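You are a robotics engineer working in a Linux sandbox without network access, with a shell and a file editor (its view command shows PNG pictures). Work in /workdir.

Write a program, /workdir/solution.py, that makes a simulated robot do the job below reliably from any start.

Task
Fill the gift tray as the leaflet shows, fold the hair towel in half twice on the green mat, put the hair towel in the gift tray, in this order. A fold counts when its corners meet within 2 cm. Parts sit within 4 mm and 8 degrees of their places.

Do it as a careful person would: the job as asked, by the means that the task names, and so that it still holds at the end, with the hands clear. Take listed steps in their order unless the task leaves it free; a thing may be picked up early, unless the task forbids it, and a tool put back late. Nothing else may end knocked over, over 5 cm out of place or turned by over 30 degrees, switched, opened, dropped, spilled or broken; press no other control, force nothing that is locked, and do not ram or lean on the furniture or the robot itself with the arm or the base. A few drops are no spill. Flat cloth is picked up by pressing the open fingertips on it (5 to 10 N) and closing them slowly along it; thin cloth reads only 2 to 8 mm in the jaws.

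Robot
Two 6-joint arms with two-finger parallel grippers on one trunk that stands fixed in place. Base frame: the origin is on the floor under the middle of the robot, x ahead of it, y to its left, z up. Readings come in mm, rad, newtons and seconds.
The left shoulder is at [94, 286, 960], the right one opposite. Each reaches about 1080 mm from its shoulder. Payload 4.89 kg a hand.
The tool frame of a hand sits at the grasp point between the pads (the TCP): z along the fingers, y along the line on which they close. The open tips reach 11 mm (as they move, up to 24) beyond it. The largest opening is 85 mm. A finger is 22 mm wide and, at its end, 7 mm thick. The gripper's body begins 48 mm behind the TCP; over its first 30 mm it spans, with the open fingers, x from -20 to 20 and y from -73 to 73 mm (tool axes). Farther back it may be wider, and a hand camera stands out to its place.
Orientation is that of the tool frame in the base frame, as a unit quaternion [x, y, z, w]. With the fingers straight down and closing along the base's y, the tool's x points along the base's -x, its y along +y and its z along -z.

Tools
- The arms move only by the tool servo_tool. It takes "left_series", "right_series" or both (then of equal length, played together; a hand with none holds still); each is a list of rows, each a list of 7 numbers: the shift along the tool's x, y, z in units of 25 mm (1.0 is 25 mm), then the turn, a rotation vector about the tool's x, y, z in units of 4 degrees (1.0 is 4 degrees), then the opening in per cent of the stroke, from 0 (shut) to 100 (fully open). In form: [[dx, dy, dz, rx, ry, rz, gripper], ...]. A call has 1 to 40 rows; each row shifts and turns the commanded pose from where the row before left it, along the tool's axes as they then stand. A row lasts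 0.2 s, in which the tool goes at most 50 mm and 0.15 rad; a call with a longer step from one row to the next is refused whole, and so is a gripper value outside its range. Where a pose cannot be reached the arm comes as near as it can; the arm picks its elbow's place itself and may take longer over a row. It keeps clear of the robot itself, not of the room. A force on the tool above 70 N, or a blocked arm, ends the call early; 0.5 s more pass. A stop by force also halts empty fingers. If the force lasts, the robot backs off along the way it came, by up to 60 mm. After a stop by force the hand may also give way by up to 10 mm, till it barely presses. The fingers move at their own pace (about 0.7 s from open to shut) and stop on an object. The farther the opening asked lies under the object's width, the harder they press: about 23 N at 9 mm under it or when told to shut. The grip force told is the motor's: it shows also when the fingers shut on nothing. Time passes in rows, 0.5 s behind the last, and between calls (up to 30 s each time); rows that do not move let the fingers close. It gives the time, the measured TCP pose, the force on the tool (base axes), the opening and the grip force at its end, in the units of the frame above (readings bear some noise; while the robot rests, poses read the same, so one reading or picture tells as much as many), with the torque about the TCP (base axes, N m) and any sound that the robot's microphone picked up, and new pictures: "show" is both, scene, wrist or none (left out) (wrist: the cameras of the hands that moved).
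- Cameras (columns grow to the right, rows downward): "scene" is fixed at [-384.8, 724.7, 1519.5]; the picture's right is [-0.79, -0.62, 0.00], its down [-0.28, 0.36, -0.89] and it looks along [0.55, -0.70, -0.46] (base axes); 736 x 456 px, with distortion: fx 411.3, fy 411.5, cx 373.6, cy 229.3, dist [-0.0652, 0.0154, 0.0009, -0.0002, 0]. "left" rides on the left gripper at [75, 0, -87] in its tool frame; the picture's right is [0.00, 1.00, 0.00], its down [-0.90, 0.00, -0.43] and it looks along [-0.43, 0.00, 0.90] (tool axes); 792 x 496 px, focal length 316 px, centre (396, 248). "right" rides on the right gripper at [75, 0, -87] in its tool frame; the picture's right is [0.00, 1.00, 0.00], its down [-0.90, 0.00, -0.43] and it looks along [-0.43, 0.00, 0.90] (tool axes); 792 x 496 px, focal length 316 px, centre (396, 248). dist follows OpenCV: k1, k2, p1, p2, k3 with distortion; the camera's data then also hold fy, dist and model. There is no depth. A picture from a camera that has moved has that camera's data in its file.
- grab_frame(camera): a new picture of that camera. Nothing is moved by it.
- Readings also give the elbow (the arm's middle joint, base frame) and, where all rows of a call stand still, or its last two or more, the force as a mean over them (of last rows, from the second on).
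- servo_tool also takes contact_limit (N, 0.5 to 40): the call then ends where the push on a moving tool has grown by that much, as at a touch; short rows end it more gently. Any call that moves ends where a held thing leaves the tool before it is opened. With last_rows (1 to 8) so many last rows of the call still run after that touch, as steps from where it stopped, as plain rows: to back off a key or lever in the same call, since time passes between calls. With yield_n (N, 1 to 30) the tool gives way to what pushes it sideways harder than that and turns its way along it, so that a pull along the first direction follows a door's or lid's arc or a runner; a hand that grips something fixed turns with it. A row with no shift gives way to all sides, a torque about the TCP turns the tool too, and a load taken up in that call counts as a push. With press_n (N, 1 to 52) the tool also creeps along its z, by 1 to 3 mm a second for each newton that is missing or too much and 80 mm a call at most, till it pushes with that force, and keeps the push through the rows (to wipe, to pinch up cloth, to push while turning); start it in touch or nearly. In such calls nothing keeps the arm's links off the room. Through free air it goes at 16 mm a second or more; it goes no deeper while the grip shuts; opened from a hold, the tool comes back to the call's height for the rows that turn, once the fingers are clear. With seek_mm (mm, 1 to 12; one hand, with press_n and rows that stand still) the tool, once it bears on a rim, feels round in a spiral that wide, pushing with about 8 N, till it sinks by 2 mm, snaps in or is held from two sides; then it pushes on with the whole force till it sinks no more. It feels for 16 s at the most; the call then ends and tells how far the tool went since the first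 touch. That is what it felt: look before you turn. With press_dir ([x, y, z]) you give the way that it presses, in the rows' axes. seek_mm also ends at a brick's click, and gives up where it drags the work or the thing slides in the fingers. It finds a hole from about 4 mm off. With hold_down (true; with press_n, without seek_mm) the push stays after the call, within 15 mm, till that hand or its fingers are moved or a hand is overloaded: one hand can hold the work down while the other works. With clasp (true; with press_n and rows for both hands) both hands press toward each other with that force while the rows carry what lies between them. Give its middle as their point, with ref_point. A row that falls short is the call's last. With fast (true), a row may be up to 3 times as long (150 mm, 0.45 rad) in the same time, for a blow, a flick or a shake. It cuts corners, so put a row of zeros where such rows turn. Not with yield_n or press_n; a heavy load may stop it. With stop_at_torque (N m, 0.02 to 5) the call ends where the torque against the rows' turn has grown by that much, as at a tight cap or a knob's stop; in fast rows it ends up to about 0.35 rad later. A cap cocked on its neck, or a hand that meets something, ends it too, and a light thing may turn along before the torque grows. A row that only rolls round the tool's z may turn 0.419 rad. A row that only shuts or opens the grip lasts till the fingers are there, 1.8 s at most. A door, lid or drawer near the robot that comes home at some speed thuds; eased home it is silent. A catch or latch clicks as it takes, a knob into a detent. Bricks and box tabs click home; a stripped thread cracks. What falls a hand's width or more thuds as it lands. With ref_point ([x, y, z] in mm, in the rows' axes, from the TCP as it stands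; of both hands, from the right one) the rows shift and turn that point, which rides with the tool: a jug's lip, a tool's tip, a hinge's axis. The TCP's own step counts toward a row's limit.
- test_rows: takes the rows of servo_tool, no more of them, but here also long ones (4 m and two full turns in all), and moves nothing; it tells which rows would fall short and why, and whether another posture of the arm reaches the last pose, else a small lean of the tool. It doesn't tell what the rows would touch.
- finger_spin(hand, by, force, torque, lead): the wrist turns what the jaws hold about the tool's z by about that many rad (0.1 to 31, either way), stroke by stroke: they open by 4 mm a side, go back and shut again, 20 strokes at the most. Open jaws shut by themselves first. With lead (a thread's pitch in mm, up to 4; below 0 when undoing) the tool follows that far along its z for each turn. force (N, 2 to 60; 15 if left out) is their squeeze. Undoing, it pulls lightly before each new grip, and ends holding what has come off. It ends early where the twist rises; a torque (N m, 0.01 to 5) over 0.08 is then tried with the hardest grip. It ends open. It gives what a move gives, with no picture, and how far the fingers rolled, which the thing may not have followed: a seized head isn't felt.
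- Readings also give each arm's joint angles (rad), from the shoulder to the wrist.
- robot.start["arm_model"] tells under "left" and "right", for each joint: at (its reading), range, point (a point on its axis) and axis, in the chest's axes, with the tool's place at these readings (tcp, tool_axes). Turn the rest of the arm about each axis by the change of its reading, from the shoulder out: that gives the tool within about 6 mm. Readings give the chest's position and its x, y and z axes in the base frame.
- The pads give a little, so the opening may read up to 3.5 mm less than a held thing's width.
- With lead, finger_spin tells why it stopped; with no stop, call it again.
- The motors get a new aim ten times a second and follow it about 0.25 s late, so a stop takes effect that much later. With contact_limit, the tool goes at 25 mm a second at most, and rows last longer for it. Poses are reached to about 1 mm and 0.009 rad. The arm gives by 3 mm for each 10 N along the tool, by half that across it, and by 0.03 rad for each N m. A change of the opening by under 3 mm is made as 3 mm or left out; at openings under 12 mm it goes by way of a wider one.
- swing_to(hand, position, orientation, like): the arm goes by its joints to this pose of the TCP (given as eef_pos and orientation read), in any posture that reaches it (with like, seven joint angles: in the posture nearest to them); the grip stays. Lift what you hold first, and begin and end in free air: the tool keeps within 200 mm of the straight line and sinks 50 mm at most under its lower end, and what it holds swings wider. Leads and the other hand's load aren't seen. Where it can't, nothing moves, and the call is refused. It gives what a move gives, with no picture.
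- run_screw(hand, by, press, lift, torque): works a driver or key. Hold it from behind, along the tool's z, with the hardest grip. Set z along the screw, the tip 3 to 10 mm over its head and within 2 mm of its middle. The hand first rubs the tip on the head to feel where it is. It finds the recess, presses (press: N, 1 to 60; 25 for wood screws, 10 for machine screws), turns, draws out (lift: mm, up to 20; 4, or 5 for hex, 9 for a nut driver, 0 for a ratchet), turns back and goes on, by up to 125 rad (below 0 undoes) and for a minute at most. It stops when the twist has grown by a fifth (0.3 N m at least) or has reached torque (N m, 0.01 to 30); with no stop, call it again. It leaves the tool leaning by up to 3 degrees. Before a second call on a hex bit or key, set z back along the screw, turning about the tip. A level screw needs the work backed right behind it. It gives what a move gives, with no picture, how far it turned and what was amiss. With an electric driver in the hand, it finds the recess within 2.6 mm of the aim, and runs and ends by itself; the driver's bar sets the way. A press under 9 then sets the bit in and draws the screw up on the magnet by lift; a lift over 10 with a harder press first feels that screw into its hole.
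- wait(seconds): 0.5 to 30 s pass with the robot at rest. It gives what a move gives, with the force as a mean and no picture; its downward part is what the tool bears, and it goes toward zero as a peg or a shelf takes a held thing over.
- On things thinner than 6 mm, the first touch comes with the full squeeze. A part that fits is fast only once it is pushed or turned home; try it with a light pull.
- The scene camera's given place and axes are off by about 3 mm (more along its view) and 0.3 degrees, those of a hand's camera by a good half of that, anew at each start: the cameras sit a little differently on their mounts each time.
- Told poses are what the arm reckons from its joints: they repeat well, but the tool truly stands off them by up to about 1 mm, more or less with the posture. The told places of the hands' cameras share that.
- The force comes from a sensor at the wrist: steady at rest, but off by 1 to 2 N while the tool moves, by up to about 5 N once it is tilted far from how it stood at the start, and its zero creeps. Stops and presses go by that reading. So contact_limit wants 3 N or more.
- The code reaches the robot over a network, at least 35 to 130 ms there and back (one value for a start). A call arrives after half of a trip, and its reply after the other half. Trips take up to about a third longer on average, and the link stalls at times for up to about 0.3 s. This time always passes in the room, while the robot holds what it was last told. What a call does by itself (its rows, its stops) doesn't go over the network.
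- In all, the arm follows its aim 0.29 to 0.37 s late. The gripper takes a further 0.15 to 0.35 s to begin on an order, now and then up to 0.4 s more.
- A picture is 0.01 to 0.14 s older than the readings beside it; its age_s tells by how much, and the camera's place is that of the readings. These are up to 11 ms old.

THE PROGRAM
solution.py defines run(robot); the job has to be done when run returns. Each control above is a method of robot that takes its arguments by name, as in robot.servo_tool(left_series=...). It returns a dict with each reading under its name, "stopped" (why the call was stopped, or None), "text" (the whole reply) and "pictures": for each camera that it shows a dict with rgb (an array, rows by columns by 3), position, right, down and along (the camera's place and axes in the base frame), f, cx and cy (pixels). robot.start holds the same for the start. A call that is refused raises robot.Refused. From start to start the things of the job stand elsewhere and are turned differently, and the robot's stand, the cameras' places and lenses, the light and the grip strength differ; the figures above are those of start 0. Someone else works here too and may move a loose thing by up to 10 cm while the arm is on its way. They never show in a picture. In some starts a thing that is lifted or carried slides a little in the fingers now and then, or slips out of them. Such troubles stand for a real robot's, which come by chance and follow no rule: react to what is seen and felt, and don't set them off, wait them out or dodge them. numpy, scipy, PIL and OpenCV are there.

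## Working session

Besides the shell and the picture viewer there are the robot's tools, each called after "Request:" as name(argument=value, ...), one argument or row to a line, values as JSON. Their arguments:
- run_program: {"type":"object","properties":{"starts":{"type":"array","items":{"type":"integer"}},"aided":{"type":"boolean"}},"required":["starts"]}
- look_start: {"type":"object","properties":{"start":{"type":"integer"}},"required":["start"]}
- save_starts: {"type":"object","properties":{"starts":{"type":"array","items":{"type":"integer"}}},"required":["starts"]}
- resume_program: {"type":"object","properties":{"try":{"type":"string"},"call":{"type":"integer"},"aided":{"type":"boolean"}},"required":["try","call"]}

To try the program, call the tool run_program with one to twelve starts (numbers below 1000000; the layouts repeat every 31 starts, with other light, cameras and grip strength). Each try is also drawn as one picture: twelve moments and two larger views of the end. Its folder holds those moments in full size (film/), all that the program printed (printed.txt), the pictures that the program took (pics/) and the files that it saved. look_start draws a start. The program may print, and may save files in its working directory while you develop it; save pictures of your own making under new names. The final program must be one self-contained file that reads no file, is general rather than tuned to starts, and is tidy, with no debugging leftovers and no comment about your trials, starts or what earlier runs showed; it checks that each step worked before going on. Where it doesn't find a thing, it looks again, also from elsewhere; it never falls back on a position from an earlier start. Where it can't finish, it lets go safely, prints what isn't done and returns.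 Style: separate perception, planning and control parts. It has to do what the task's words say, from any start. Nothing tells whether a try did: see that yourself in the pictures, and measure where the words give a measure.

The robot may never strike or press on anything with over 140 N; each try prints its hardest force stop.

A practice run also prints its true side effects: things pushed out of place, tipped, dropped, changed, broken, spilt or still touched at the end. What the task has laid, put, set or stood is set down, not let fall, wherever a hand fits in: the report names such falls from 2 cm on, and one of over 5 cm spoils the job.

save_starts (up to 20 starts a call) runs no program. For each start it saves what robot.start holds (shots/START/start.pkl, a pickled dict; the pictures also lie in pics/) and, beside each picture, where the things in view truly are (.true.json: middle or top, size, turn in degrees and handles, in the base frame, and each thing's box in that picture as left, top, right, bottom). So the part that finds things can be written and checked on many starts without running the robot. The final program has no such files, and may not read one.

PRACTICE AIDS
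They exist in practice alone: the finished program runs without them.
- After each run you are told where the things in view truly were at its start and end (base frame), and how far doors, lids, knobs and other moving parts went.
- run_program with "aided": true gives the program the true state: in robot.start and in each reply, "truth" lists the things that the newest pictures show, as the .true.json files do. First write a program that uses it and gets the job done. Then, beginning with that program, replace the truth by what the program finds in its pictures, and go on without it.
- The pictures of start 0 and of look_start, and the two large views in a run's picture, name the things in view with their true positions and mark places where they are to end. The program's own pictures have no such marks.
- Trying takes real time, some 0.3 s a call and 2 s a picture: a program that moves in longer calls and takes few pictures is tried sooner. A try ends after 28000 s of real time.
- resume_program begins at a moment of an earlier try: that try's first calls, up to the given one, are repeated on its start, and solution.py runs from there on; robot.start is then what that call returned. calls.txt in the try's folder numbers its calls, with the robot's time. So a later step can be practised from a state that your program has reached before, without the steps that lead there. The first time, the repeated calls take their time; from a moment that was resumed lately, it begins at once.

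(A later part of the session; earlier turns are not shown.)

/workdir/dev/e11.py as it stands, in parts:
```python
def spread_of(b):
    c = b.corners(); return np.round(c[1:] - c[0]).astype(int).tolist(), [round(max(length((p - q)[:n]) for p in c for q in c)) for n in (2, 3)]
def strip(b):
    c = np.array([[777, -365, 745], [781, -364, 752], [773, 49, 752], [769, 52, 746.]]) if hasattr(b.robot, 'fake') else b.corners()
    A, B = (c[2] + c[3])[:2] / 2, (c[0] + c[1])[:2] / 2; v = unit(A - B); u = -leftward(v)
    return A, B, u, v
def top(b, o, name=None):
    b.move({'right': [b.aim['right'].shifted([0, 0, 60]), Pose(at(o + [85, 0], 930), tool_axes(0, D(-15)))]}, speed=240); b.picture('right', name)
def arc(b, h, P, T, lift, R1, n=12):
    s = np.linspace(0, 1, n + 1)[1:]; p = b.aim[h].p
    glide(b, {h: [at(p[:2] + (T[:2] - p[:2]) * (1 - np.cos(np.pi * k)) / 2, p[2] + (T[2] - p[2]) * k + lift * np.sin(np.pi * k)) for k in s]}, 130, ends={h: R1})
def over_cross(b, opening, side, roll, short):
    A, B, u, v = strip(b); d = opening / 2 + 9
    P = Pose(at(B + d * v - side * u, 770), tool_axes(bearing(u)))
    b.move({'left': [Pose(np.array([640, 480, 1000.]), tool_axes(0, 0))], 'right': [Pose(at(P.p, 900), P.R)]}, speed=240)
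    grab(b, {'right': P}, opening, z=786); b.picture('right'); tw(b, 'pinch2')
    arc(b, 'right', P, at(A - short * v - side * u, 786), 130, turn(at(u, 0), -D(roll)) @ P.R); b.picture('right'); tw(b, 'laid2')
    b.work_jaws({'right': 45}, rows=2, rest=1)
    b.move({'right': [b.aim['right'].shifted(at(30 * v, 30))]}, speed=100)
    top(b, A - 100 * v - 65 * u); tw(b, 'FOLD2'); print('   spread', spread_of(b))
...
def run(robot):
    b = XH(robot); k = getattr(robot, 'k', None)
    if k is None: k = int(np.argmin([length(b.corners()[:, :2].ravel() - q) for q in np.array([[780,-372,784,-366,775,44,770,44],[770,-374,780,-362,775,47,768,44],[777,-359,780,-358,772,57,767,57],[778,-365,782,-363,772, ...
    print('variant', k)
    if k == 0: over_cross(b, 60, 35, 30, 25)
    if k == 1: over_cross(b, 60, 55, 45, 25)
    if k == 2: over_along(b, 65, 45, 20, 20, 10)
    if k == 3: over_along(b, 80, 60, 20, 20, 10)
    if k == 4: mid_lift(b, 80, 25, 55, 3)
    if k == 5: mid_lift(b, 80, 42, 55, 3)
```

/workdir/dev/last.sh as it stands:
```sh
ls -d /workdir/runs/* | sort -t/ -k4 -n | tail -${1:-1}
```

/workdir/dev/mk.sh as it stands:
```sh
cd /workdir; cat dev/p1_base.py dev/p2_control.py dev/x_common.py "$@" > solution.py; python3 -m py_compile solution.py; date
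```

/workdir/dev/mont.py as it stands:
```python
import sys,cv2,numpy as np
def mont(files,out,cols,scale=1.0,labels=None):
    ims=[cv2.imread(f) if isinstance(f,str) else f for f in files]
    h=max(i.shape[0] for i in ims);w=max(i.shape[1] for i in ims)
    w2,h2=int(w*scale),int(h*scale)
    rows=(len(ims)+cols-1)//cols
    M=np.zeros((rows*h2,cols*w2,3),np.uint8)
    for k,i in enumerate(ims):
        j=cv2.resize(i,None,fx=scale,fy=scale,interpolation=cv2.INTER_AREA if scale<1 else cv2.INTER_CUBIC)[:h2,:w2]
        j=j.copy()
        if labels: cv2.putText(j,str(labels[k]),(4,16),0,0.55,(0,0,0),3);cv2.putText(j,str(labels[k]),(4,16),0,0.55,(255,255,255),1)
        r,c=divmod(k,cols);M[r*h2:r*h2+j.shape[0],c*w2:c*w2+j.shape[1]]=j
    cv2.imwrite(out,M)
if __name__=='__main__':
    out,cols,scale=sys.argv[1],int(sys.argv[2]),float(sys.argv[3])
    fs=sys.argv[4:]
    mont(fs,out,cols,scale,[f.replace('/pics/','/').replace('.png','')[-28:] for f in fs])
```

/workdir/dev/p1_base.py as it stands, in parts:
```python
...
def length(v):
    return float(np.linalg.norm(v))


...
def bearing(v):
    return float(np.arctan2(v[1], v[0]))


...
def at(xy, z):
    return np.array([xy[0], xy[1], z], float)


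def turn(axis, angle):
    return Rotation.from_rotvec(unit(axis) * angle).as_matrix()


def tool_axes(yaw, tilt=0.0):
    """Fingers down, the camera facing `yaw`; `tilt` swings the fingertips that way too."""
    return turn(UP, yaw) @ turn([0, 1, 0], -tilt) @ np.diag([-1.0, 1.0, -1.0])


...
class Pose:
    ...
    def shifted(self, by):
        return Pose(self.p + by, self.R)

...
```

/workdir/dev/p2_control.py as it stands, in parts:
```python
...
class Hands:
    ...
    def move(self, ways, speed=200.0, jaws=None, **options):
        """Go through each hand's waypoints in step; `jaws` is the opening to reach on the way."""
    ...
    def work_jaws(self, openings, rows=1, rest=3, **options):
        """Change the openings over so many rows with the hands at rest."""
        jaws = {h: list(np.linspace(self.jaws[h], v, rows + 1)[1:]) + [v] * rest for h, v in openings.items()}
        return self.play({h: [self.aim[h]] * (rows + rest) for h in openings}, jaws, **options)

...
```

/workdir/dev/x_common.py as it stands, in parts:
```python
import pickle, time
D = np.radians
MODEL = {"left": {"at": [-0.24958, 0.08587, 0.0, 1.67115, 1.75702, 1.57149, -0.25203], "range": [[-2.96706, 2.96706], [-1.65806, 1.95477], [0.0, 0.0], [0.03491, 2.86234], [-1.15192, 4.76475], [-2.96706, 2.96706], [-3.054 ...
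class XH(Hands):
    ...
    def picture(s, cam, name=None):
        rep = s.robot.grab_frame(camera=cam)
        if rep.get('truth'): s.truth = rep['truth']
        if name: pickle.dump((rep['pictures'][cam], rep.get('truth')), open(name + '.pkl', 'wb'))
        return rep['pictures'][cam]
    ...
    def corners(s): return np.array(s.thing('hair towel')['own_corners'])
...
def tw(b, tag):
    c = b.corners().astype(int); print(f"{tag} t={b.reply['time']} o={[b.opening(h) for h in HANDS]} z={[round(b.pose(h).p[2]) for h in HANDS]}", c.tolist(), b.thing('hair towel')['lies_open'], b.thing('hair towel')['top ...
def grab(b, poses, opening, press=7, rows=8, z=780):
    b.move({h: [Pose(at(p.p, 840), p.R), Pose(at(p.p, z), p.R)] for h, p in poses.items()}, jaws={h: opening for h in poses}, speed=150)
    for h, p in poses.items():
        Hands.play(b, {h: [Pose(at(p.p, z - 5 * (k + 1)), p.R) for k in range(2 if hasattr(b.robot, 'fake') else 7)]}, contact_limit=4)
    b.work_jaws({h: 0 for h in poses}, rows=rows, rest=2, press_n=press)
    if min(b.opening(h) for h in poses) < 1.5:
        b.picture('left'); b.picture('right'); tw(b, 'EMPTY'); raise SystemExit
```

```bash
cd /workdir; sed -i '/^MODEL = /{s/false/False/g;s/true/True/g}' dev/x_common.py; bash dev/mk.sh dev/e11.py; for k in 0 1 2 3 4 5; do python3 dev/fake.py 0:$k 2>&1 | tail -1; done
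```

```text
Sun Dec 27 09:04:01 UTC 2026
   spread ([[126, -92, 3], [72, 114, -1], [-115, 113, -1]], [316, 316])
RuntimeError: right out of reach row 1 [716.10658398  44.44088474 808.1       ]
   spread ([[126, -92, 3], [72, 114, -1], [-115, 113, -1]], [316, 316])
   spread ([[126, -92, 3], [72, 114, -1], [-115, 113, -1]], [316, 316])
   spread ([[126, -92, 3], [72, 114, -1], [-115, 113, -1]], [316, 316])
   spread ([[126, -92, 3], [72, 114, -1], [-115, 113, -1]], [316, 316])
```

```bash
cd /workdir; sed -i 's/over_cross(b, 60, 55, 45, 25)/over_cross(b, 70, 55, 15, 35)/' dev/e11.py; bash dev/mk.sh dev/e11.py; python3 dev/fake.py 0:1 2>&1 | tail -1
```

```text
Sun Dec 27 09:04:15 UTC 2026
   spread ([[126, -92, 3], [72, 114, -1], [-115, 113, -1]], [316, 316])
```

Request:
resume_program(
  try="runs/016_start0",
  call=25,
  aided=true,
)

```text
start 0: the program ran to its end; ended at 62 s after 0 calls; force stops 0; side effects: none; picture: runs/017_start0/film.png
truly, at the start (base frame, mm): mini shampoo middle [654.0, 365.0, 782.0], turned 115.0 degrees; mini conditioner middle [629.0, 277.0, 782.0], turned 74.0 degrees; mini shower gel middle [655.0, 218.0, 782.0], turned -85.0 degrees; wrapped soap middle [635.0, 143.0, 760.0], turned 158.0 degrees; hair towel middle [795.0, -185.0, 762.0], its own corners [[793.0, -189.0, 746.0], [919.0, -281.0, 749.0], [865.0, -75.0, 745.0], [678.0, -76.0, 745.0]], 38% lying open; green mat top [775.0, -155.0, 742.0], turned -90.0 degrees; gift tray top [864.0, 235.0, 745.0], turned 180.0 degrees; gift tray middle [830.0, 235.0, 757.0], turned 180.0 degrees
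truly, at the end (base frame, mm): mini shampoo middle [654.0, 365.0, 782.0], turned 115.0 degrees; mini conditioner middle [629.0, 277.0, 782.0], turned 74.0 degrees; mini shower gel middle [655.0, 218.0, 782.0], turned -85.0 degrees; wrapped soap middle [635.0, 143.0, 760.0], turned 158.0 degrees; hair towel middle [720.0, -163.0, 748.0], its own corners [[780.0, -372.0, 745.0], [784.0, -366.0, 751.0], [775.0, 44.0, 756.0], [770.0, 44.0, 746.0]], 51% lying open; green mat top [775.0, -155.0, 742.0], turned -90.0 degrees; gift tray top [864.0, 235.0, 745.0], turned 180.0 degrees; gift tray middle [830.0, 235.0, 757.0], turned 180.0 degrees; gift leaflet middle [1113.0, -10.0, 873.0], turned -89.0 degrees
truly, parts that move: red mailer left inner wall turns from 90 (shut) to 0 (open) degrees: -0 at the start, -0 to -0 on the way, -0 at the end; red mailer left wall top turns from 90 (shut) to 0 (open) degrees: -0 at the start, -0 to -0 on the way, -0 at the end; red mailer left lid wing turns from 90 (shut) to 0 (open) degrees: 0 at the start, 0 to 0 on the way, 0 at the end; red mailer left back ear turns from 90 (shut) to 0 (open) degrees: 0 at the start, 0 to 0 on the way, 0 at the end; red mailer left outer wall turns from 90 (shut) to 0 (open) degrees: -0 at the start, -0 to -0 on the way, -0 at the end; red mailer left front ear turns from 90 (shut) to 0 (open) degrees: -0 at the start, -0 to -0 on the way, -0 at the end; red mailer lid turns from 90 (shut) to 0 (open) degrees: -0 at the start, -0 to -0 on the way, -0 at the end; red mailer back wall turns from 90 (shut) to 0 (open) degrees: -0 at the start, -0 to -0 on the way, -0 at the end
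variant <function Robot.__getattr__.<locals>.call at 0x7f97a323c860>
```

Request:
resume_program(
  try="runs/016_start62",
  call=25,
  aided=true,
)

```text
start 62: the program ran to its end; ended at 62 s after 0 calls; force stops 0; side effects: none; picture: runs/018_start62/film.png
truly, at the start (base frame, mm): mini shampoo middle [654.0, 365.0, 782.0], turned 115.0 degrees; mini conditioner middle [629.0, 277.0, 782.0], turned 74.0 degrees; mini shower gel middle [655.0, 218.0, 782.0], turned -85.0 degrees; wrapped soap middle [635.0, 143.0, 760.0], turned 158.0 degrees; hair towel middle [795.0, -185.0, 762.0], its own corners [[793.0, -189.0, 746.0], [919.0, -281.0, 749.0], [865.0, -75.0, 745.0], [678.0, -76.0, 745.0]], 38% lying open; green mat top [775.0, -155.0, 742.0], turned -90.0 degrees; gift tray top [864.0, 235.0, 745.0], turned 180.0 degrees; gift tray middle [830.0, 235.0, 757.0], turned 180.0 degrees; red mailer left inner wall middle [733.0, -561.0, 741.0], turned to -0.0 degrees (shut 90.0, open 0.0)
truly, at the end (base frame, mm): mini shampoo middle [654.0, 365.0, 782.0], turned 115.0 degrees; mini conditioner middle [629.0, 277.0, 782.0], turned 74.0 degrees; mini shower gel middle [655.0, 218.0, 782.0], turned -85.0 degrees; wrapped soap middle [635.0, 143.0, 760.0], turned 158.0 degrees; hair towel middle [717.0, -151.0, 748.0], its own corners [[777.0, -359.0, 745.0], [780.0, -358.0, 751.0], [772.0, 57.0, 753.0], [767.0, 57.0, 746.0]], 51% lying open; green mat top [775.0, -155.0, 742.0], turned -90.0 degrees; gift tray top [864.0, 235.0, 745.0], turned 180.0 degrees; gift tray middle [830.0, 235.0, 757.0], turned 180.0 degrees; gift leaflet middle [1113.0, -10.0, 873.0], turned -89.0 degrees
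truly, parts that move: red mailer left inner wall turns from 90 (shut) to 0 (open) degrees: -0 at the start, -0 to -0 on the way, -0 at the end; red mailer left wall top turns from 90 (shut) to 0 (open) degrees: -0 at the start, -0 to -0 on the way, -0 at the end; red mailer left lid wing turns from 90 (shut) to 0 (open) degrees: 0 at the start, 0 to 0 on the way, 0 at the end; red mailer left back ear turns from 90 (shut) to 0 (open) degrees: 0 at the start, 0 to 0 on the way, 0 at the end; red mailer left outer wall turns from 90 (shut) to 0 (open) degrees: -0 at the start, -0 to -0 on the way, -0 at the end; red mailer left front ear turns from 90 (shut) to 0 (open) degrees: -0 at the start, -0 to -0 on the way, -0 at the end; red mailer lid turns from 90 (shut) to 0 (open) degrees: -0 at the start, -0 to -0 on the way, -0 at the end; red mailer back wall turns from 90 (shut) to 0 (open) degrees: -0 at the start, -0 to -0 on the way, -0 at the end
variant <function Robot.__getattr__.<locals>.call at 0x7fb2eef20860>
```

Request:
resume_program(
  try="runs/016_start124",
  call=25,
  aided=true,
)

```text
start 124: the program ran to its end; ended at 64 s after 0 calls; force stops 0; side effects: none; picture: runs/019_start124/film.png
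truly, at the start (base frame, mm): mini shampoo middle [654.0, 365.0, 782.0], turned 115.0 degrees; mini conditioner middle [629.0, 277.0, 782.0], turned 74.0 degrees; mini shower gel middle [655.0, 218.0, 782.0], turned -85.0 degrees; wrapped soap middle [635.0, 143.0, 760.0], turned 158.0 degrees; hair towel middle [795.0, -185.0, 762.0], its own corners [[793.0, -189.0, 746.0], [919.0, -281.0, 749.0], [865.0, -75.0, 745.0], [678.0, -76.0, 745.0]], 38% lying open; green mat top [775.0, -155.0, 742.0], turned -90.0 degrees; gift tray top [864.0, 235.0, 745.0], turned 180.0 degrees; gift tray middle [830.0, 235.0, 757.0], turned 180.0 degrees
truly, at the end (base frame, mm): mini shampoo middle [654.0, 365.0, 782.0], turned 115.0 degrees; mini conditioner middle [629.0, 277.0, 782.0], turned 74.0 degrees; mini shower gel middle [655.0, 218.0, 782.0], turned -85.0 degrees; wrapped soap middle [635.0, 143.0, 760.0], turned 158.0 degrees; hair towel middle [717.0, -157.0, 748.0], its own corners [[776.0, -365.0, 745.0], [782.0, -360.0, 752.0], [775.0, 51.0, 753.0], [767.0, 52.0, 745.0]], 51% lying open; green mat top [775.0, -155.0, 742.0], turned -90.0 degrees; gift tray top [864.0, 235.0, 745.0], turned 180.0 degrees; gift tray middle [830.0, 235.0, 757.0], turned 180.0 degrees; gift leaflet middle [1113.0, -10.0, 873.0], turned -89.0 degrees
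truly, parts that move: red mailer left inner wall turns from 90 (shut) to 0 (open) degrees: -0 at the start, -0 to -0 on the way, -0 at the end; red mailer left wall top turns from 90 (shut) to 0 (open) degrees: -0 at the start, -0 to -0 on the way, -0 at the end; red mailer left lid wing turns from 90 (shut) to 0 (open) degrees: 0 at the start, 0 to 0 on the way, 0 at the end; red mailer left back ear turns from 90 (shut) to 0 (open) degrees: 0 at the start, 0 to 0 on the way, 0 at the end; red mailer left outer wall turns from 90 (shut) to 0 (open) degrees: -0 at the start, -0 to -0 on the way, -0 at the end; red mailer left front ear turns from 90 (shut) to 0 (open) degrees: -0 at the start, -0 to -0 on the way, -0 at the end; red mailer lid turns from 90 (shut) to 0 (open) degrees: -0 at the start, -0 to -0 on the way, -0 at the end; red mailer back wall turns from 90 (shut) to 0 (open) degrees: -0 at the start, -0 to -0 on the way, -0 at the end
variant <function Robot.__getattr__.<locals>.call at 0x7fd067838860>
```

```bash
cd /workdir
sed -i "s/hasattr(b.robot, 'fake')/FAKE(b.robot)/g" dev/*.py; sed -i "s/^D = np.radians/D = np.radians\nFAKE = lambda r: type(r).__name__ == 'Fake'/" dev/x_common.py; sed -i "s/k = getattr(robot, 'k', None)/k = vars(robot).get('k') if FAKE(robot) else None/" dev/e11.py; bash dev/mk.sh dev/e11.py; python3 dev/fake.py 0:1 2>&1 | tail -1
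```

```text
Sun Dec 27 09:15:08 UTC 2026
   spread ([[126, -92, 3], [72, 114, -1], [-115, 113, -1]], [316, 316])
```

Request:
resume_program(
  try="runs/016_start124",
  call=25,
  aided=true,
)

```text
start 124: the program ran to its end; ended at 91 s after 13 calls; force stops 0; side effects: none; picture: runs/020_start124/film.png
truly, at the start (base frame, mm): mini shampoo middle [654.0, 365.0, 782.0], turned 115.0 degrees; mini conditioner middle [629.0, 277.0, 782.0], turned 74.0 degrees; mini shower gel middle [655.0, 218.0, 782.0], turned -85.0 degrees; wrapped soap middle [635.0, 143.0, 760.0], turned 158.0 degrees; hair towel middle [795.0, -185.0, 762.0], its own corners [[793.0, -189.0, 746.0], [919.0, -281.0, 749.0], [865.0, -75.0, 745.0], [678.0, -76.0, 745.0]], 38% lying open; green mat top [775.0, -155.0, 742.0], turned -90.0 degrees; gift tray top [864.0, 235.0, 745.0], turned 180.0 degrees; gift tray middle [830.0, 235.0, 757.0], turned 180.0 degrees
truly, at the end (base frame, mm): mini shampoo middle [654.0, 365.0, 782.0], turned 115.0 degrees; mini conditioner middle [629.0, 277.0, 782.0], turned 74.0 degrees; mini shower gel middle [655.0, 218.0, 782.0], turned -85.0 degrees; wrapped soap middle [635.0, 143.0, 760.0], turned 158.0 degrees; hair towel middle [732.0, -69.0, 759.0], its own corners [[799.0, 21.0, 748.0], [794.0, 5.0, 745.0], [819.0, 10.0, 760.0], [812.0, 10.0, 755.0]], 25% lying open; green mat top [775.0, -155.0, 742.0], turned -90.0 degrees; gift tray top [864.0, 235.0, 745.0], turned 180.0 degrees; gift leaflet middle [1113.0, -10.0, 873.0], turned -89.0 degrees; gift tray middle [830.0, 235.0, 757.0], turned 180.0 degrees
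truly, parts that move: red mailer left inner wall turns from 90 (shut) to 0 (open) degrees: -0 at the start, -0 to -0 on the way, -0 at the end; red mailer left wall top turns from 90 (shut) to 0 (open) degrees: -0 at the start, -0 to -0 on the way, -0 at the end; red mailer left outer wall turns from 90 (shut) to 0 (open) degrees: -0 at the start, -0 to -0 on the way, -0 at the end; red mailer left back ear turns from 90 (shut) to 0 (open) degrees: 0 at the start, 0 to 0 on the way, 0 at the end; red mailer left front ear turns from 90 (shut) to 0 (open) degrees: -0 at the start, -0 to -0 on the way, -0 at the end
variant 4
pinch2 t=74.9 o=[16.5, 12.8] z=[1000, 774] [[790, -329, 745], [795, -324, 752], [792, 13, 753], [785, 15, 745]] 0.43 781.0
hang t=80.6 o=[16.5, 11.7] z=[1000, 986] [[793, 76, 784], [782, 59, 788], [815, 79, 818], [805, 75, 801]] 0.08 994.0
laid2 t=84.6 o=[16.5, 11.2] z=[1000, 771] [[798, 21, 748], [794, 5, 745], [818, 10, 760], [812, 10, 755]] 0.24 784.0
FOLD2 t=91.0 o=[16.5, 31.9] z=[1000, 931] [[799, 21, 748], [794, 5, 745], [819, 10, 760], [812, 10, 755]] 0.25 783.0
   spread ([[-5, -16, -3], [20, -11, 12], [13, -11, 7]], [25, 30])
```

Request:
resume_program(
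  try="runs/016_start62",
  call=25,
  aided=true,
)

```text
start 62: the program ran to its end; ended at 87 s after 11 calls; force stops 0; side effects: none; picture: runs/021_start62/film.png
truly, at the start (base frame, mm): mini shampoo middle [654.0, 365.0, 782.0], turned 115.0 degrees; mini conditioner middle [629.0, 277.0, 782.0], turned 74.0 degrees; mini shower gel middle [655.0, 218.0, 782.0], turned -85.0 degrees; wrapped soap middle [635.0, 143.0, 760.0], turned 158.0 degrees; hair towel middle [795.0, -185.0, 762.0], its own corners [[793.0, -189.0, 746.0], [919.0, -281.0, 749.0], [865.0, -75.0, 745.0], [678.0, -76.0, 745.0]], 38% lying open; green mat top [775.0, -155.0, 742.0], turned -90.0 degrees; gift tray top [864.0, 235.0, 745.0], turned 180.0 degrees; gift tray middle [830.0, 235.0, 757.0], turned 180.0 degrees; red mailer left inner wall middle [733.0, -561.0, 741.0], turned to -0.0 degrees (shut 90.0, open 0.0)
truly, at the end (base frame, mm): mini shampoo middle [654.0, 365.0, 782.0], turned 115.0 degrees; mini conditioner middle [629.0, 277.0, 782.0], turned 74.0 degrees; mini shower gel middle [655.0, 218.0, 782.0], turned -85.0 degrees; wrapped soap middle [635.0, 143.0, 760.0], turned 158.0 degrees; hair towel middle [714.0, -20.0, 757.0], its own corners [[784.0, 55.0, 762.0], [766.0, 98.0, 774.0], [773.0, 53.0, 751.0], [767.0, 53.0, 745.0]], 23% lying open; green mat top [775.0, -155.0, 742.0], turned -90.0 degrees; gift tray top [864.0, 235.0, 745.0], turned 180.0 degrees; gift leaflet middle [1113.0, -10.0, 873.0], turned -89.0 degrees; gift tray middle [830.0, 235.0, 757.0], turned 180.0 degrees
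truly, parts that move: red mailer left inner wall turns from 90 (shut) to 0 (open) degrees: -0 at the start, -0 to -0 on the way, -0 at the end; red mailer left wall top turns from 90 (shut) to 0 (open) degrees: -0 at the start, -0 to -0 on the way, -0 at the end; red mailer left outer wall turns from 90 (shut) to 0 (open) degrees: -0 at the start, -0 to -0 on the way, -0 at the end; red mailer left front ear turns from 90 (shut) to 0 (open) degrees: -0 at the start, -0 to -0 on the way, -0 at the end; red mailer left back ear turns from 90 (shut) to 0 (open) degrees: 0 at the start, 0 to 0 on the way, 0 at the end; red mailer left lid wing turns from 90 (shut) to 0 (open) degrees: 0 at the start, 0 to 0 on the way, 0 at the end; red mailer front wall turns from 90 (shut) to 0 (open) degrees: 0 at the start, 0 to 0 on the way, 0 at the end
variant 2
pinch2 t=72.8 o=[15.9, 9.7] z=[1000, 775] [[748, -357, 744], [754, -356, 750], [776, 50, 753], [771, 51, 746]] 0.46 772.0
laid2 t=78.5 o=[15.9, 8.4] z=[1000, 789] [[739, 9, 770], [746, 15, 771], [777, 50, 752], [771, 51, 745]] 0.22 791.0
FOLD2 t=86.9 o=[15.9, 65.1] z=[1000, 930] [[784, 55, 762], [766, 98, 774], [773, 53, 751], [767, 53, 745]] 0.23 792.0
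   spread ([[-18, 43, 12], [-11, -2, -11], [-17, -2, -17]], [47, 54])
```

Request:
resume_program(
  try="runs/016_start0",
  call=25,
  aided=true,
)

```text
start 0: the program ran to its end; ended at 84 s after 11 calls; force stops 0; side effects: none; picture: runs/022_start0/film.png
truly, at the start (base frame, mm): mini shampoo middle [654.0, 365.0, 782.0], turned 115.0 degrees; mini conditioner middle [629.0, 277.0, 782.0], turned 74.0 degrees; mini shower gel middle [655.0, 218.0, 782.0], turned -85.0 degrees; wrapped soap middle [635.0, 143.0, 760.0], turned 158.0 degrees; hair towel middle [795.0, -185.0, 762.0], its own corners [[793.0, -189.0, 746.0], [919.0, -281.0, 749.0], [865.0, -75.0, 745.0], [678.0, -76.0, 745.0]], 38% lying open; green mat top [775.0, -155.0, 742.0], turned -90.0 degrees; gift tray top [864.0, 235.0, 745.0], turned 180.0 degrees; gift tray middle [830.0, 235.0, 757.0], turned 180.0 degrees
truly, at the end (base frame, mm): mini shampoo middle [654.0, 365.0, 782.0], turned 115.0 degrees; mini conditioner middle [629.0, 277.0, 782.0], turned 74.0 degrees; mini shower gel middle [655.0, 218.0, 782.0], turned -85.0 degrees; wrapped soap middle [635.0, 143.0, 760.0], turned 158.0 degrees; hair towel middle [722.0, -55.0, 757.0], its own corners [[782.0, -23.0, 768.0], [779.0, -15.0, 779.0], [786.0, 22.0, 754.0], [780.0, 22.0, 745.0]], 23% lying open; green mat top [775.0, -155.0, 742.0], turned -90.0 degrees; gift tray top [864.0, 235.0, 745.0], turned 180.0 degrees; gift leaflet middle [1113.0, -10.0, 873.0], turned -89.0 degrees; gift tray middle [830.0, 235.0, 757.0], turned 180.0 degrees
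truly, parts that move: red mailer left inner wall turns from 90 (shut) to 0 (open) degrees: -0 at the start, -0 to -0 on the way, -0 at the end; red mailer left wall top turns from 90 (shut) to 0 (open) degrees: -0 at the start, -0 to -0 on the way, -0 at the end; red mailer left outer wall turns from 90 (shut) to 0 (open) degrees: -0 at the start, -0 to -0 on the way, -0 at the end; red mailer left back ear turns from 90 (shut) to 0 (open) degrees: 0 at the start, 0 to 0 on the way, 0 at the end; red mailer left front ear turns from 90 (shut) to 0 (open) degrees: -0 at the start, -0 to -0 on the way, -0 at the end; red mailer left lid wing turns from 90 (shut) to 0 (open) degrees: 0 at the start, 0 to 0 on the way, 0 at the end; red mailer back wall turns from 90 (shut) to 0 (open) degrees: -0 at the start, -0 to -0 on the way, -0 at the end; red mailer front wall turns from 90 (shut) to 0 (open) degrees: 0 at the start, 0 to 0 on the way, 0 at the end
variant 0
pinch2 t=72.8 o=[15.9, 11.2] z=[1000, 772] [[779, -360, 745], [780, -355, 753], [783, 26, 756], [778, 26, 746]] 0.49 769.0
laid2 t=78.0 o=[15.9, 9.2] z=[1000, 786] [[776, -23, 770], [771, -16, 774], [784, 23, 757], [779, 24, 746]] 0.23 795.0
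FOLD2 t=83.8 o=[15.9, 45.2] z=[1001, 930] [[782, -23, 768], [779, -15, 779], [786, 22, 754], [780, 22, 745]] 0.23 800.0
   spread ([[-3, 8, 11], [4, 45, -14], [-2, 45, -23]], [45, 51])
```

```bash
cd /workdir; F=""; for d in $(bash dev/last.sh 3); do F="$F $(ls $d/pics/*.png | grep -v 000_ | tail -3)"; done; python3 dev/mont.py view/a.png 3 0.7 $F
```

```text
(no output)
```

View /workdir/view/a.png

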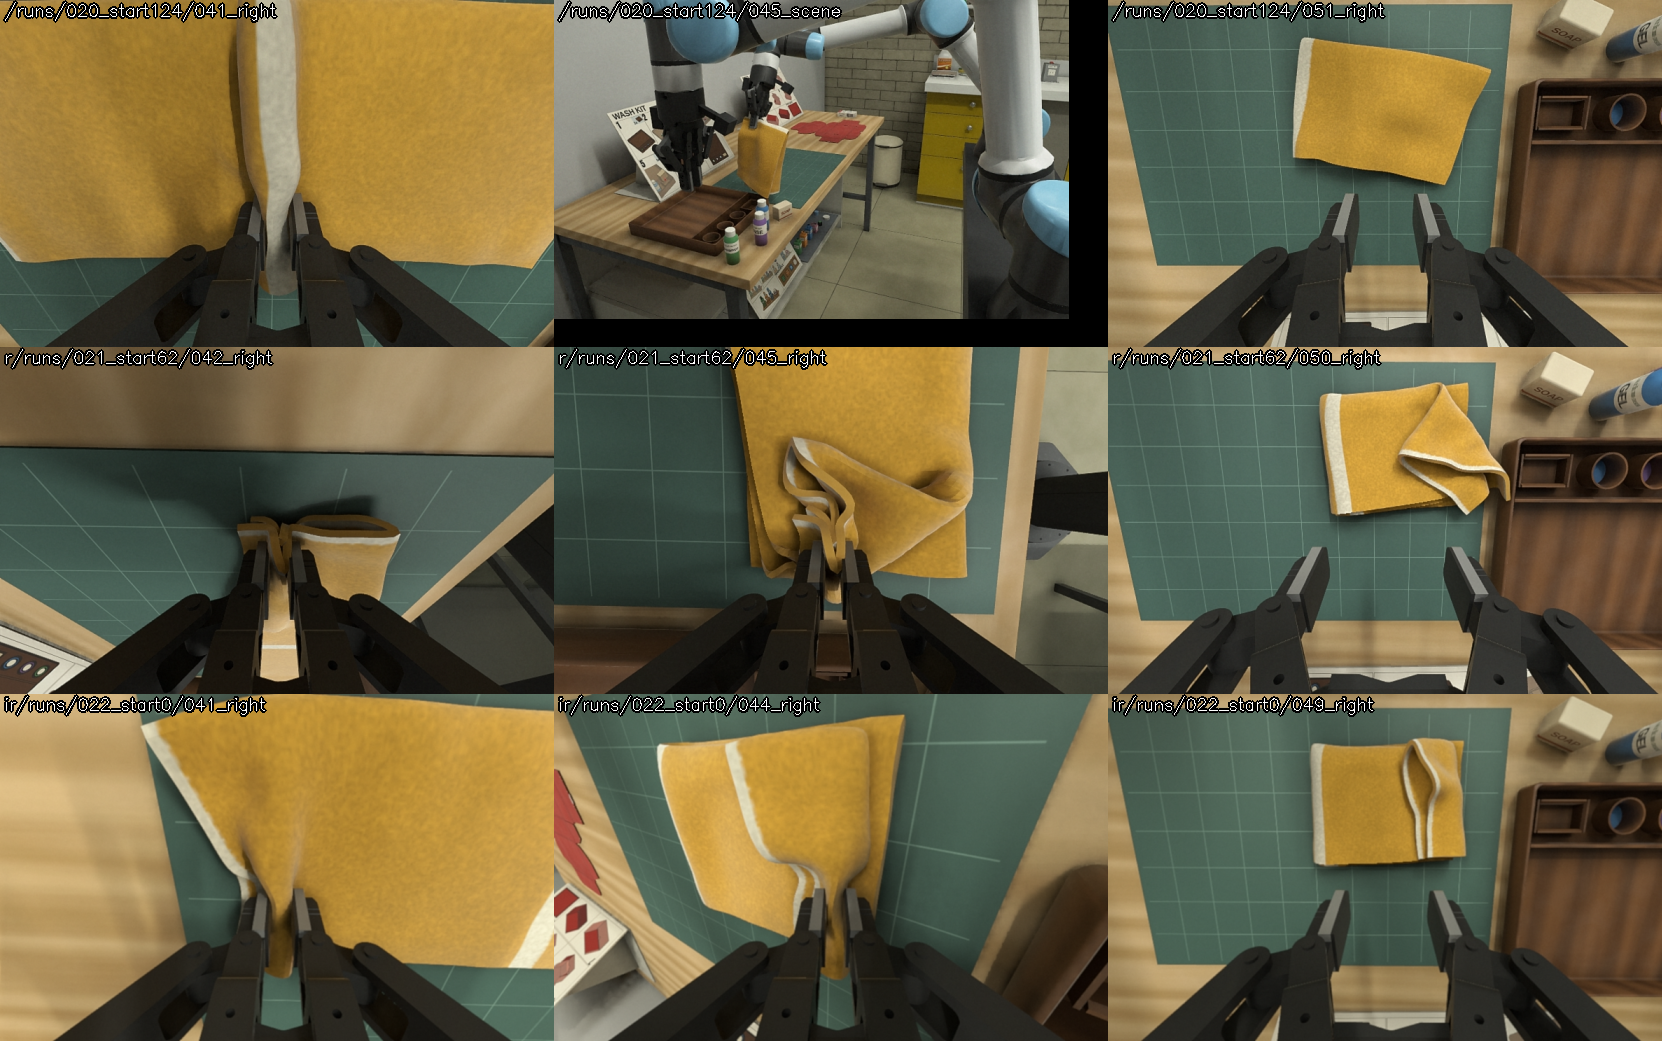

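```bash
cd /workdir
python3 - <<'P'
s=open('dev/e11.py').read()
s=s[:s.index('def over_cross')]
s+='''
def over_cross(b, opening, margin, side, roll, short):
    A, B, u, v = strip(b); d = opening / 2 + margin; w = -v
    P = Pose(at(A + d * w - side * u, 770), tool_axes(bearing(u)))
    b.move({'left': [Pose(np.array([640, 480, 1000.]), tool_axes(0, 0))], 'right': [Pose(at(P.p, 900), P.R)]}, speed=240)
    grab(b, {'right': P}, opening, z=786); b.picture('right'); tw(b, 'pinch2')
    arc(b, 'right', P, at(B - short * w - side * u, 784), 130, turn(at(u, 0), D(roll)) @ P.R); b.picture('right'); tw(b, 'laid2')
    b.work_jaws({'right': 34}, rows=2, rest=1)
    b.move({'right': [b.aim['right'].shifted(at(35 * w, 10)), b.aim['right'].shifted(at(35 * w, 60))]}, speed=100); b.picture('right'); tw(b, 'let go'); print('   spread', spread_of(b))
    R = tool_axes(bearing(u)); s0 = B - 90 * w - side * u
    b.move({'right': [Pose(at(s0, 840), R), Pose(at(s0, 795), R)]}, jaws={'right': 0})
    b.move({'right': [Pose(at(s0 + 110 * w, 795), R)]}, speed=80)
    top(b, B + 100 * v - 65 * u); tw(b, 'FOLD2'); print('   spread', spread_of(b))
def run(robot):
    b = XH(robot); k = vars(robot).get('k') if FAKE(robot) else None
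    if k is None: k = int(np.argmin([length(b.corners()[:, :2].ravel() - q) for q in np.array([[780,-372,784,-366,775,44,770,44],[777,-359,780,-358,772,57,767,57],[776,-365,782,-360,775,51,767,52]])]))
    print('variant', k)
    if k == 0: over_cross(b, 60, 7, 35, 45, 30)
    if k == 1: over_cross(b, 46, 5, 30, 45, 22)
    if k == 2: over_cross(b, 52, 5, 50, 50, 25)
'''
open('dev/e12.py','w').write(s)
P
bash dev/mk.sh dev/e12.py; for k in 0 1 2; do python3 dev/fake.py 0:$k 2>&1 | tail -1; done
```

```text
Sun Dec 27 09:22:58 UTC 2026
   spread ([[126, -92, 3], [72, 114, -1], [-115, 113, -1]], [316, 316])
   spread ([[126, -92, 3], [72, 114, -1], [-115, 113, -1]], [316, 316])
   spread ([[126, -92, 3], [72, 114, -1], [-115, 113, -1]], [316, 316])
```

Request:
resume_program(
  try="runs/016_start0",
  call=25,
  aided=true,
)

```text
start 0: the program ran to its end; ended at 89 s after 14 calls; force stops 0; side effects: none; picture: runs/023_start0/film.png
truly, at the start (base frame, mm): mini shampoo middle [654.0, 365.0, 782.0], turned 115.0 degrees; mini conditioner middle [629.0, 277.0, 782.0], turned 74.0 degrees; mini shower gel middle [655.0, 218.0, 782.0], turned -85.0 degrees; wrapped soap middle [635.0, 143.0, 760.0], turned 158.0 degrees; hair towel middle [795.0, -185.0, 762.0], its own corners [[793.0, -189.0, 746.0], [919.0, -281.0, 749.0], [865.0, -75.0, 745.0], [678.0, -76.0, 745.0]], 38% lying open; green mat top [775.0, -155.0, 742.0], turned -90.0 degrees; gift tray top [864.0, 235.0, 745.0], turned 180.0 degrees; gift tray middle [830.0, 235.0, 757.0], turned 180.0 degrees
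truly, at the end (base frame, mm): mini shampoo middle [654.0, 365.0, 782.0], turned 115.0 degrees; mini conditioner middle [629.0, 277.0, 782.0], turned 74.0 degrees; mini shower gel middle [655.0, 218.0, 782.0], turned -85.0 degrees; wrapped soap middle [635.0, 143.0, 760.0], turned 158.0 degrees; hair towel middle [724.0, -269.0, 754.0], its own corners [[787.0, -352.0, 745.0], [791.0, -347.0, 750.0], [780.0, -395.0, 745.0], [777.0, -375.0, 756.0]], 28% lying open; green mat top [775.0, -155.0, 742.0], turned -90.0 degrees; gift tray top [864.0, 235.0, 745.0], turned 180.0 degrees; red mailer left inner wall middle [733.0, -561.0, 741.0], turned to -0.0 degrees (shut 90.0, open 0.0); red mailer left wall top middle [733.0, -590.0, 741.0], turned to -0.0 degrees (shut 90.0, open 0.0); gift tray middle [830.0, 235.0, 757.0], turned 180.0 degrees; red mailer left outer wall middle [733.0, -620.0, 741.0], turned to -0.0 degrees (shut 90.0, open 0.0); red mailer left back ear middle [809.0, -628.0, 741.0], turned to 0.0 degrees (shut 90.0, open 0.0); gift leaflet middle [1113.0, -10.0, 873.0], turned -89.0 degrees; red mailer left lid wing middle [888.0, -639.0, 741.0], turned to 0.0 degrees (shut 90.0, open 0.0); red mailer left front ear middle [656.0, -628.0, 741.0], turned to -0.0 degrees (shut 90.0, open 0.0)
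truly, parts that move: red mailer left inner wall turns from 90 (shut) to 0 (open) degrees: -0 at the start, -0 to -0 on the way, -0 at the end; red mailer left outer wall turns from 90 (shut) to 0 (open) degrees: -0 at the start, -0 to -0 on the way, -0 at the end; red mailer left back ear turns from 90 (shut) to 0 (open) degrees: 0 at the start, 0 to 0 on the way, 0 at the end; red mailer left front ear turns from 90 (shut) to 0 (open) degrees: -0 at the start, -0 to -0 on the way, -0 at the end; red mailer left lid wing turns from 90 (shut) to 0 (open) degrees: 0 at the start, 0 to 0 on the way, 0 at the end; red mailer back wall turns from 90 (shut) to 0 (open) degrees: -0 at the start, -0 to -0 on the way, -0 at the end; red mailer front wall turns from 90 (shut) to 0 (open) degrees: 0 at the start, 0 to 0 on the way, 0 at the end; red mailer lid turns from 90 (shut) to 0 (open) degrees: -0 at the start, -0 to -0 on the way, -0 at the end
variant 0
pinch2 t=73.3 o=[15.9, 11.6] z=[1000, 772] [[786, -351, 745], [790, -345, 751], [770, 27, 760], [775, 10, 744]] 0.47 774.0
laid2 t=78.5 o=[15.9, 10.0] z=[999, 784] [[787, -348, 745], [791, -342, 750], [779, -312, 781], [778, -314, 764]] 0.23 788.0
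let go t=82.2 o=[15.9, 34.4] z=[999, 843] [[787, -352, 745], [791, -347, 750], [780, -395, 745], [777, -375, 756]] 0.28 772.0
   spread ([[4, 5, 5], [-7, -43, 0], [-10, -23, 11]], [49, 49])
FOLD2 t=88.6 o=[15.9, 0.0] z=[999, 929] [[787, -352, 745], [791, -347, 750], [780, -395, 745], [777, -375, 756]] 0.28 772.0
   spread ([[4, 5, 5], [-7, -43, 0], [-10, -23, 11]], [49, 49])
```

Request:
resume_program(
  try="runs/016_start62",
  call=25,
  aided=true,
)

```text
start 62: the program ran to its end; ended at 87 s after 14 calls; force stops 0; side effects: none; picture: runs/024_start62/film.png
truly, at the start (base frame, mm): mini shampoo middle [654.0, 365.0, 782.0], turned 115.0 degrees; mini conditioner middle [629.0, 277.0, 782.0], turned 74.0 degrees; mini shower gel middle [655.0, 218.0, 782.0], turned -85.0 degrees; wrapped soap middle [635.0, 143.0, 760.0], turned 158.0 degrees; hair towel middle [795.0, -185.0, 762.0], its own corners [[793.0, -189.0, 746.0], [919.0, -281.0, 749.0], [865.0, -75.0, 745.0], [678.0, -76.0, 745.0]], 38% lying open; green mat top [775.0, -155.0, 742.0], turned -90.0 degrees; gift tray top [864.0, 235.0, 745.0], turned 180.0 degrees; gift tray middle [830.0, 235.0, 757.0], turned 180.0 degrees; red mailer left inner wall middle [733.0, -561.0, 741.0], turned to -0.0 degrees (shut 90.0, open 0.0)
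truly, at the end (base frame, mm): mini shampoo middle [654.0, 365.0, 782.0], turned 115.0 degrees; mini conditioner middle [629.0, 277.0, 782.0], turned 74.0 degrees; mini shower gel middle [655.0, 218.0, 782.0], turned -85.0 degrees; wrapped soap middle [635.0, 143.0, 760.0], turned 158.0 degrees; hair towel middle [723.0, -267.0, 753.0], its own corners [[786.0, -352.0, 745.0], [788.0, -352.0, 751.0], [784.0, -384.0, 745.0], [780.0, -372.0, 755.0]], 28% lying open; green mat top [775.0, -155.0, 742.0], turned -90.0 degrees; gift tray top [864.0, 235.0, 745.0], turned 180.0 degrees; red mailer left inner wall middle [733.0, -561.0, 741.0], turned to -0.0 degrees (shut 90.0, open 0.0); red mailer left wall top middle [733.0, -590.0, 741.0], turned to -0.0 degrees (shut 90.0, open 0.0); gift tray middle [830.0, 235.0, 757.0], turned 180.0 degrees; gift leaflet middle [1113.0, -10.0, 873.0], turned -89.0 degrees; red mailer left outer wall middle [733.0, -620.0, 741.0], turned to -0.0 degrees (shut 90.0, open 0.0); red mailer left back ear middle [809.0, -628.0, 741.0], turned to 0.0 degrees (shut 90.0, open 0.0); red mailer left lid wing middle [888.0, -639.0, 741.0], turned to 0.0 degrees (shut 90.0, open 0.0); red mailer left front ear middle [656.0, -628.0, 741.0], turned to -0.0 degrees (shut 90.0, open 0.0)
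truly, parts that move: red mailer left inner wall turns from 90 (shut) to 0 (open) degrees: -0 at the start, -0 to -0 on the way, -0 at the end; red mailer left wall top turns from 90 (shut) to 0 (open) degrees: -0 at the start, -0 to -0 on the way, -0 at the end; red mailer left outer wall turns from 90 (shut) to 0 (open) degrees: -0 at the start, -0 to -0 on the way, -0 at the end; red mailer left back ear turns from 90 (shut) to 0 (open) degrees: 0 at the start, 0 to 0 on the way, 0 at the end; red mailer left front ear turns from 90 (shut) to 0 (open) degrees: -0 at the start, -0 to -0 on the way, -0 at the end; red mailer left lid wing turns from 90 (shut) to 0 (open) degrees: 0 at the start, 0 to 0 on the way, 0 at the end; red mailer back wall turns from 90 (shut) to 0 (open) degrees: -0 at the start, -0 to -0 on the way, -0 at the end; red mailer front wall turns from 90 (shut) to 0 (open) degrees: 0 at the start, 0 to 0 on the way, 0 at the end
variant 1
pinch2 t=70.1 o=[15.9, 8.9] z=[1000, 773] [[784, -342, 745], [787, -341, 751], [770, 44, 750], [769, 46, 745]] 0.49 766.0
laid2 t=75.4 o=[15.9, 7.6] z=[1000, 782] [[785, -340, 745], [788, -339, 751], [774, -311, 779], [777, -300, 767]] 0.24 797.0
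let go t=79.3 o=[15.9, 34.3] z=[1000, 840] [[786, -352, 745], [788, -352, 751], [784, -384, 745], [780, -372, 755]] 0.28 768.0
   spread ([[2, 0, 6], [-2, -32, 0], [-6, -20, 10]], [32, 33])
FOLD2 t=86.2 o=[15.9, 0.0] z=[1000, 929] [[786, -352, 745], [788, -352, 751], [784, -384, 745], [780, -372, 755]] 0.28 768.0
   spread ([[2, 0, 6], [-2, -32, 0], [-6, -20, 10]], [32, 33])
```

Request:
resume_program(
  try="runs/016_start124",
  call=25,
  aided=true,
)

```text
start 124: the program ran to its end; ended at 90 s after 14 calls; force stops 0; side effects: none; picture: runs/025_start124/film.png
truly, at the start (base frame, mm): mini shampoo middle [654.0, 365.0, 782.0], turned 115.0 degrees; mini conditioner middle [629.0, 277.0, 782.0], turned 74.0 degrees; mini shower gel middle [655.0, 218.0, 782.0], turned -85.0 degrees; wrapped soap middle [635.0, 143.0, 760.0], turned 158.0 degrees; hair towel middle [795.0, -185.0, 762.0], its own corners [[793.0, -189.0, 746.0], [919.0, -281.0, 749.0], [865.0, -75.0, 745.0], [678.0, -76.0, 745.0]], 38% lying open; green mat top [775.0, -155.0, 742.0], turned -90.0 degrees; gift tray top [864.0, 235.0, 745.0], turned 180.0 degrees; gift tray middle [830.0, 235.0, 757.0], turned 180.0 degrees
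truly, at the end (base frame, mm): mini shampoo middle [654.0, 365.0, 782.0], turned 115.0 degrees; mini conditioner middle [629.0, 277.0, 782.0], turned 74.0 degrees; mini shower gel middle [655.0, 218.0, 782.0], turned -85.0 degrees; wrapped soap middle [635.0, 143.0, 760.0], turned 158.0 degrees; hair towel middle [720.0, -270.0, 754.0], its own corners [[780.0, -353.0, 745.0], [786.0, -348.0, 750.0], [777.0, -392.0, 745.0], [776.0, -379.0, 756.0]], 28% lying open; green mat top [775.0, -155.0, 742.0], turned -90.0 degrees; gift tray top [864.0, 235.0, 745.0], turned 180.0 degrees; red mailer left inner wall middle [733.0, -561.0, 741.0], turned to -0.0 degrees (shut 90.0, open 0.0); red mailer left wall top middle [733.0, -590.0, 741.0], turned to -0.0 degrees (shut 90.0, open 0.0); gift tray middle [830.0, 235.0, 757.0], turned 180.0 degrees; red mailer left outer wall middle [733.0, -620.0, 741.0], turned to -0.0 degrees (shut 90.0, open 0.0); red mailer left back ear middle [809.0, -628.0, 741.0], turned to 0.0 degrees (shut 90.0, open 0.0); gift leaflet middle [1113.0, -10.0, 873.0], turned -89.0 degrees; red mailer left lid wing middle [888.0, -639.0, 741.0], turned to 0.0 degrees (shut 90.0, open 0.0); red mailer left front ear middle [656.0, -628.0, 741.0], turned to -0.0 degrees (shut 90.0, open 0.0)
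truly, parts that move: red mailer left inner wall turns from 90 (shut) to 0 (open) degrees: -0 at the start, -0 to -0 on the way, -0 at the end; red mailer left outer wall turns from 90 (shut) to 0 (open) degrees: -0 at the start, -0 to -0 on the way, -0 at the end; red mailer left front ear turns from 90 (shut) to 0 (open) degrees: -0 at the start, -0 to -0 on the way, -0 at the end; red mailer left back ear turns from 90 (shut) to 0 (open) degrees: 0 at the start, 0 to 0 on the way, 0 at the end; red mailer left lid wing turns from 90 (shut) to 0 (open) degrees: 0 at the start, 0 to 0 on the way, 0 at the end; red mailer front wall turns from 90 (shut) to 0 (open) degrees: 0 at the start, 0 to 0 on the way, 0 at the end; red mailer back wall turns from 90 (shut) to 0 (open) degrees: -0 at the start, -0 to -0 on the way, -0 at the end; red mailer lid turns from 90 (shut) to 0 (open) degrees: -0 at the start, -0 to -0 on the way, -0 at the end
variant 2
pinch2 t=74.4 o=[16.5, 10.8] z=[1000, 773] [[780, -344, 745], [786, -339, 752], [767, 46, 759], [766, 38, 745]] 0.48 778.0
laid2 t=79.6 o=[16.5, 9.2] z=[1000, 782] [[780, -343, 745], [786, -338, 751], [775, -314, 786], [774, -302, 770]] 0.23 797.0
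let go t=83.3 o=[16.5, 34.1] z=[1000, 841] [[780, -353, 745], [786, -348, 750], [777, -392, 745], [776, -379, 756]] 0.28 773.0
   spread ([[6, 5, 5], [-3, -39, 0], [-4, -26, 11]], [45, 45])
FOLD2 t=89.9 o=[16.5, 0.0] z=[1000, 931] [[780, -353, 745], [786, -348, 750], [777, -392, 745], [776, -379, 756]] 0.28 773.0
   spread ([[6, 5, 5], [-3, -39, 0], [-4, -26, 11]], [45, 45])
```

```bash
cd /workdir; F=""; for d in $(bash dev/last.sh 3); do F="$F $(ls $d/pics/*.png | grep -v 000_ | tail -4)"; done; python3 dev/mont.py view/a.png 4 0.55 $F
```

```text
(no output)
```

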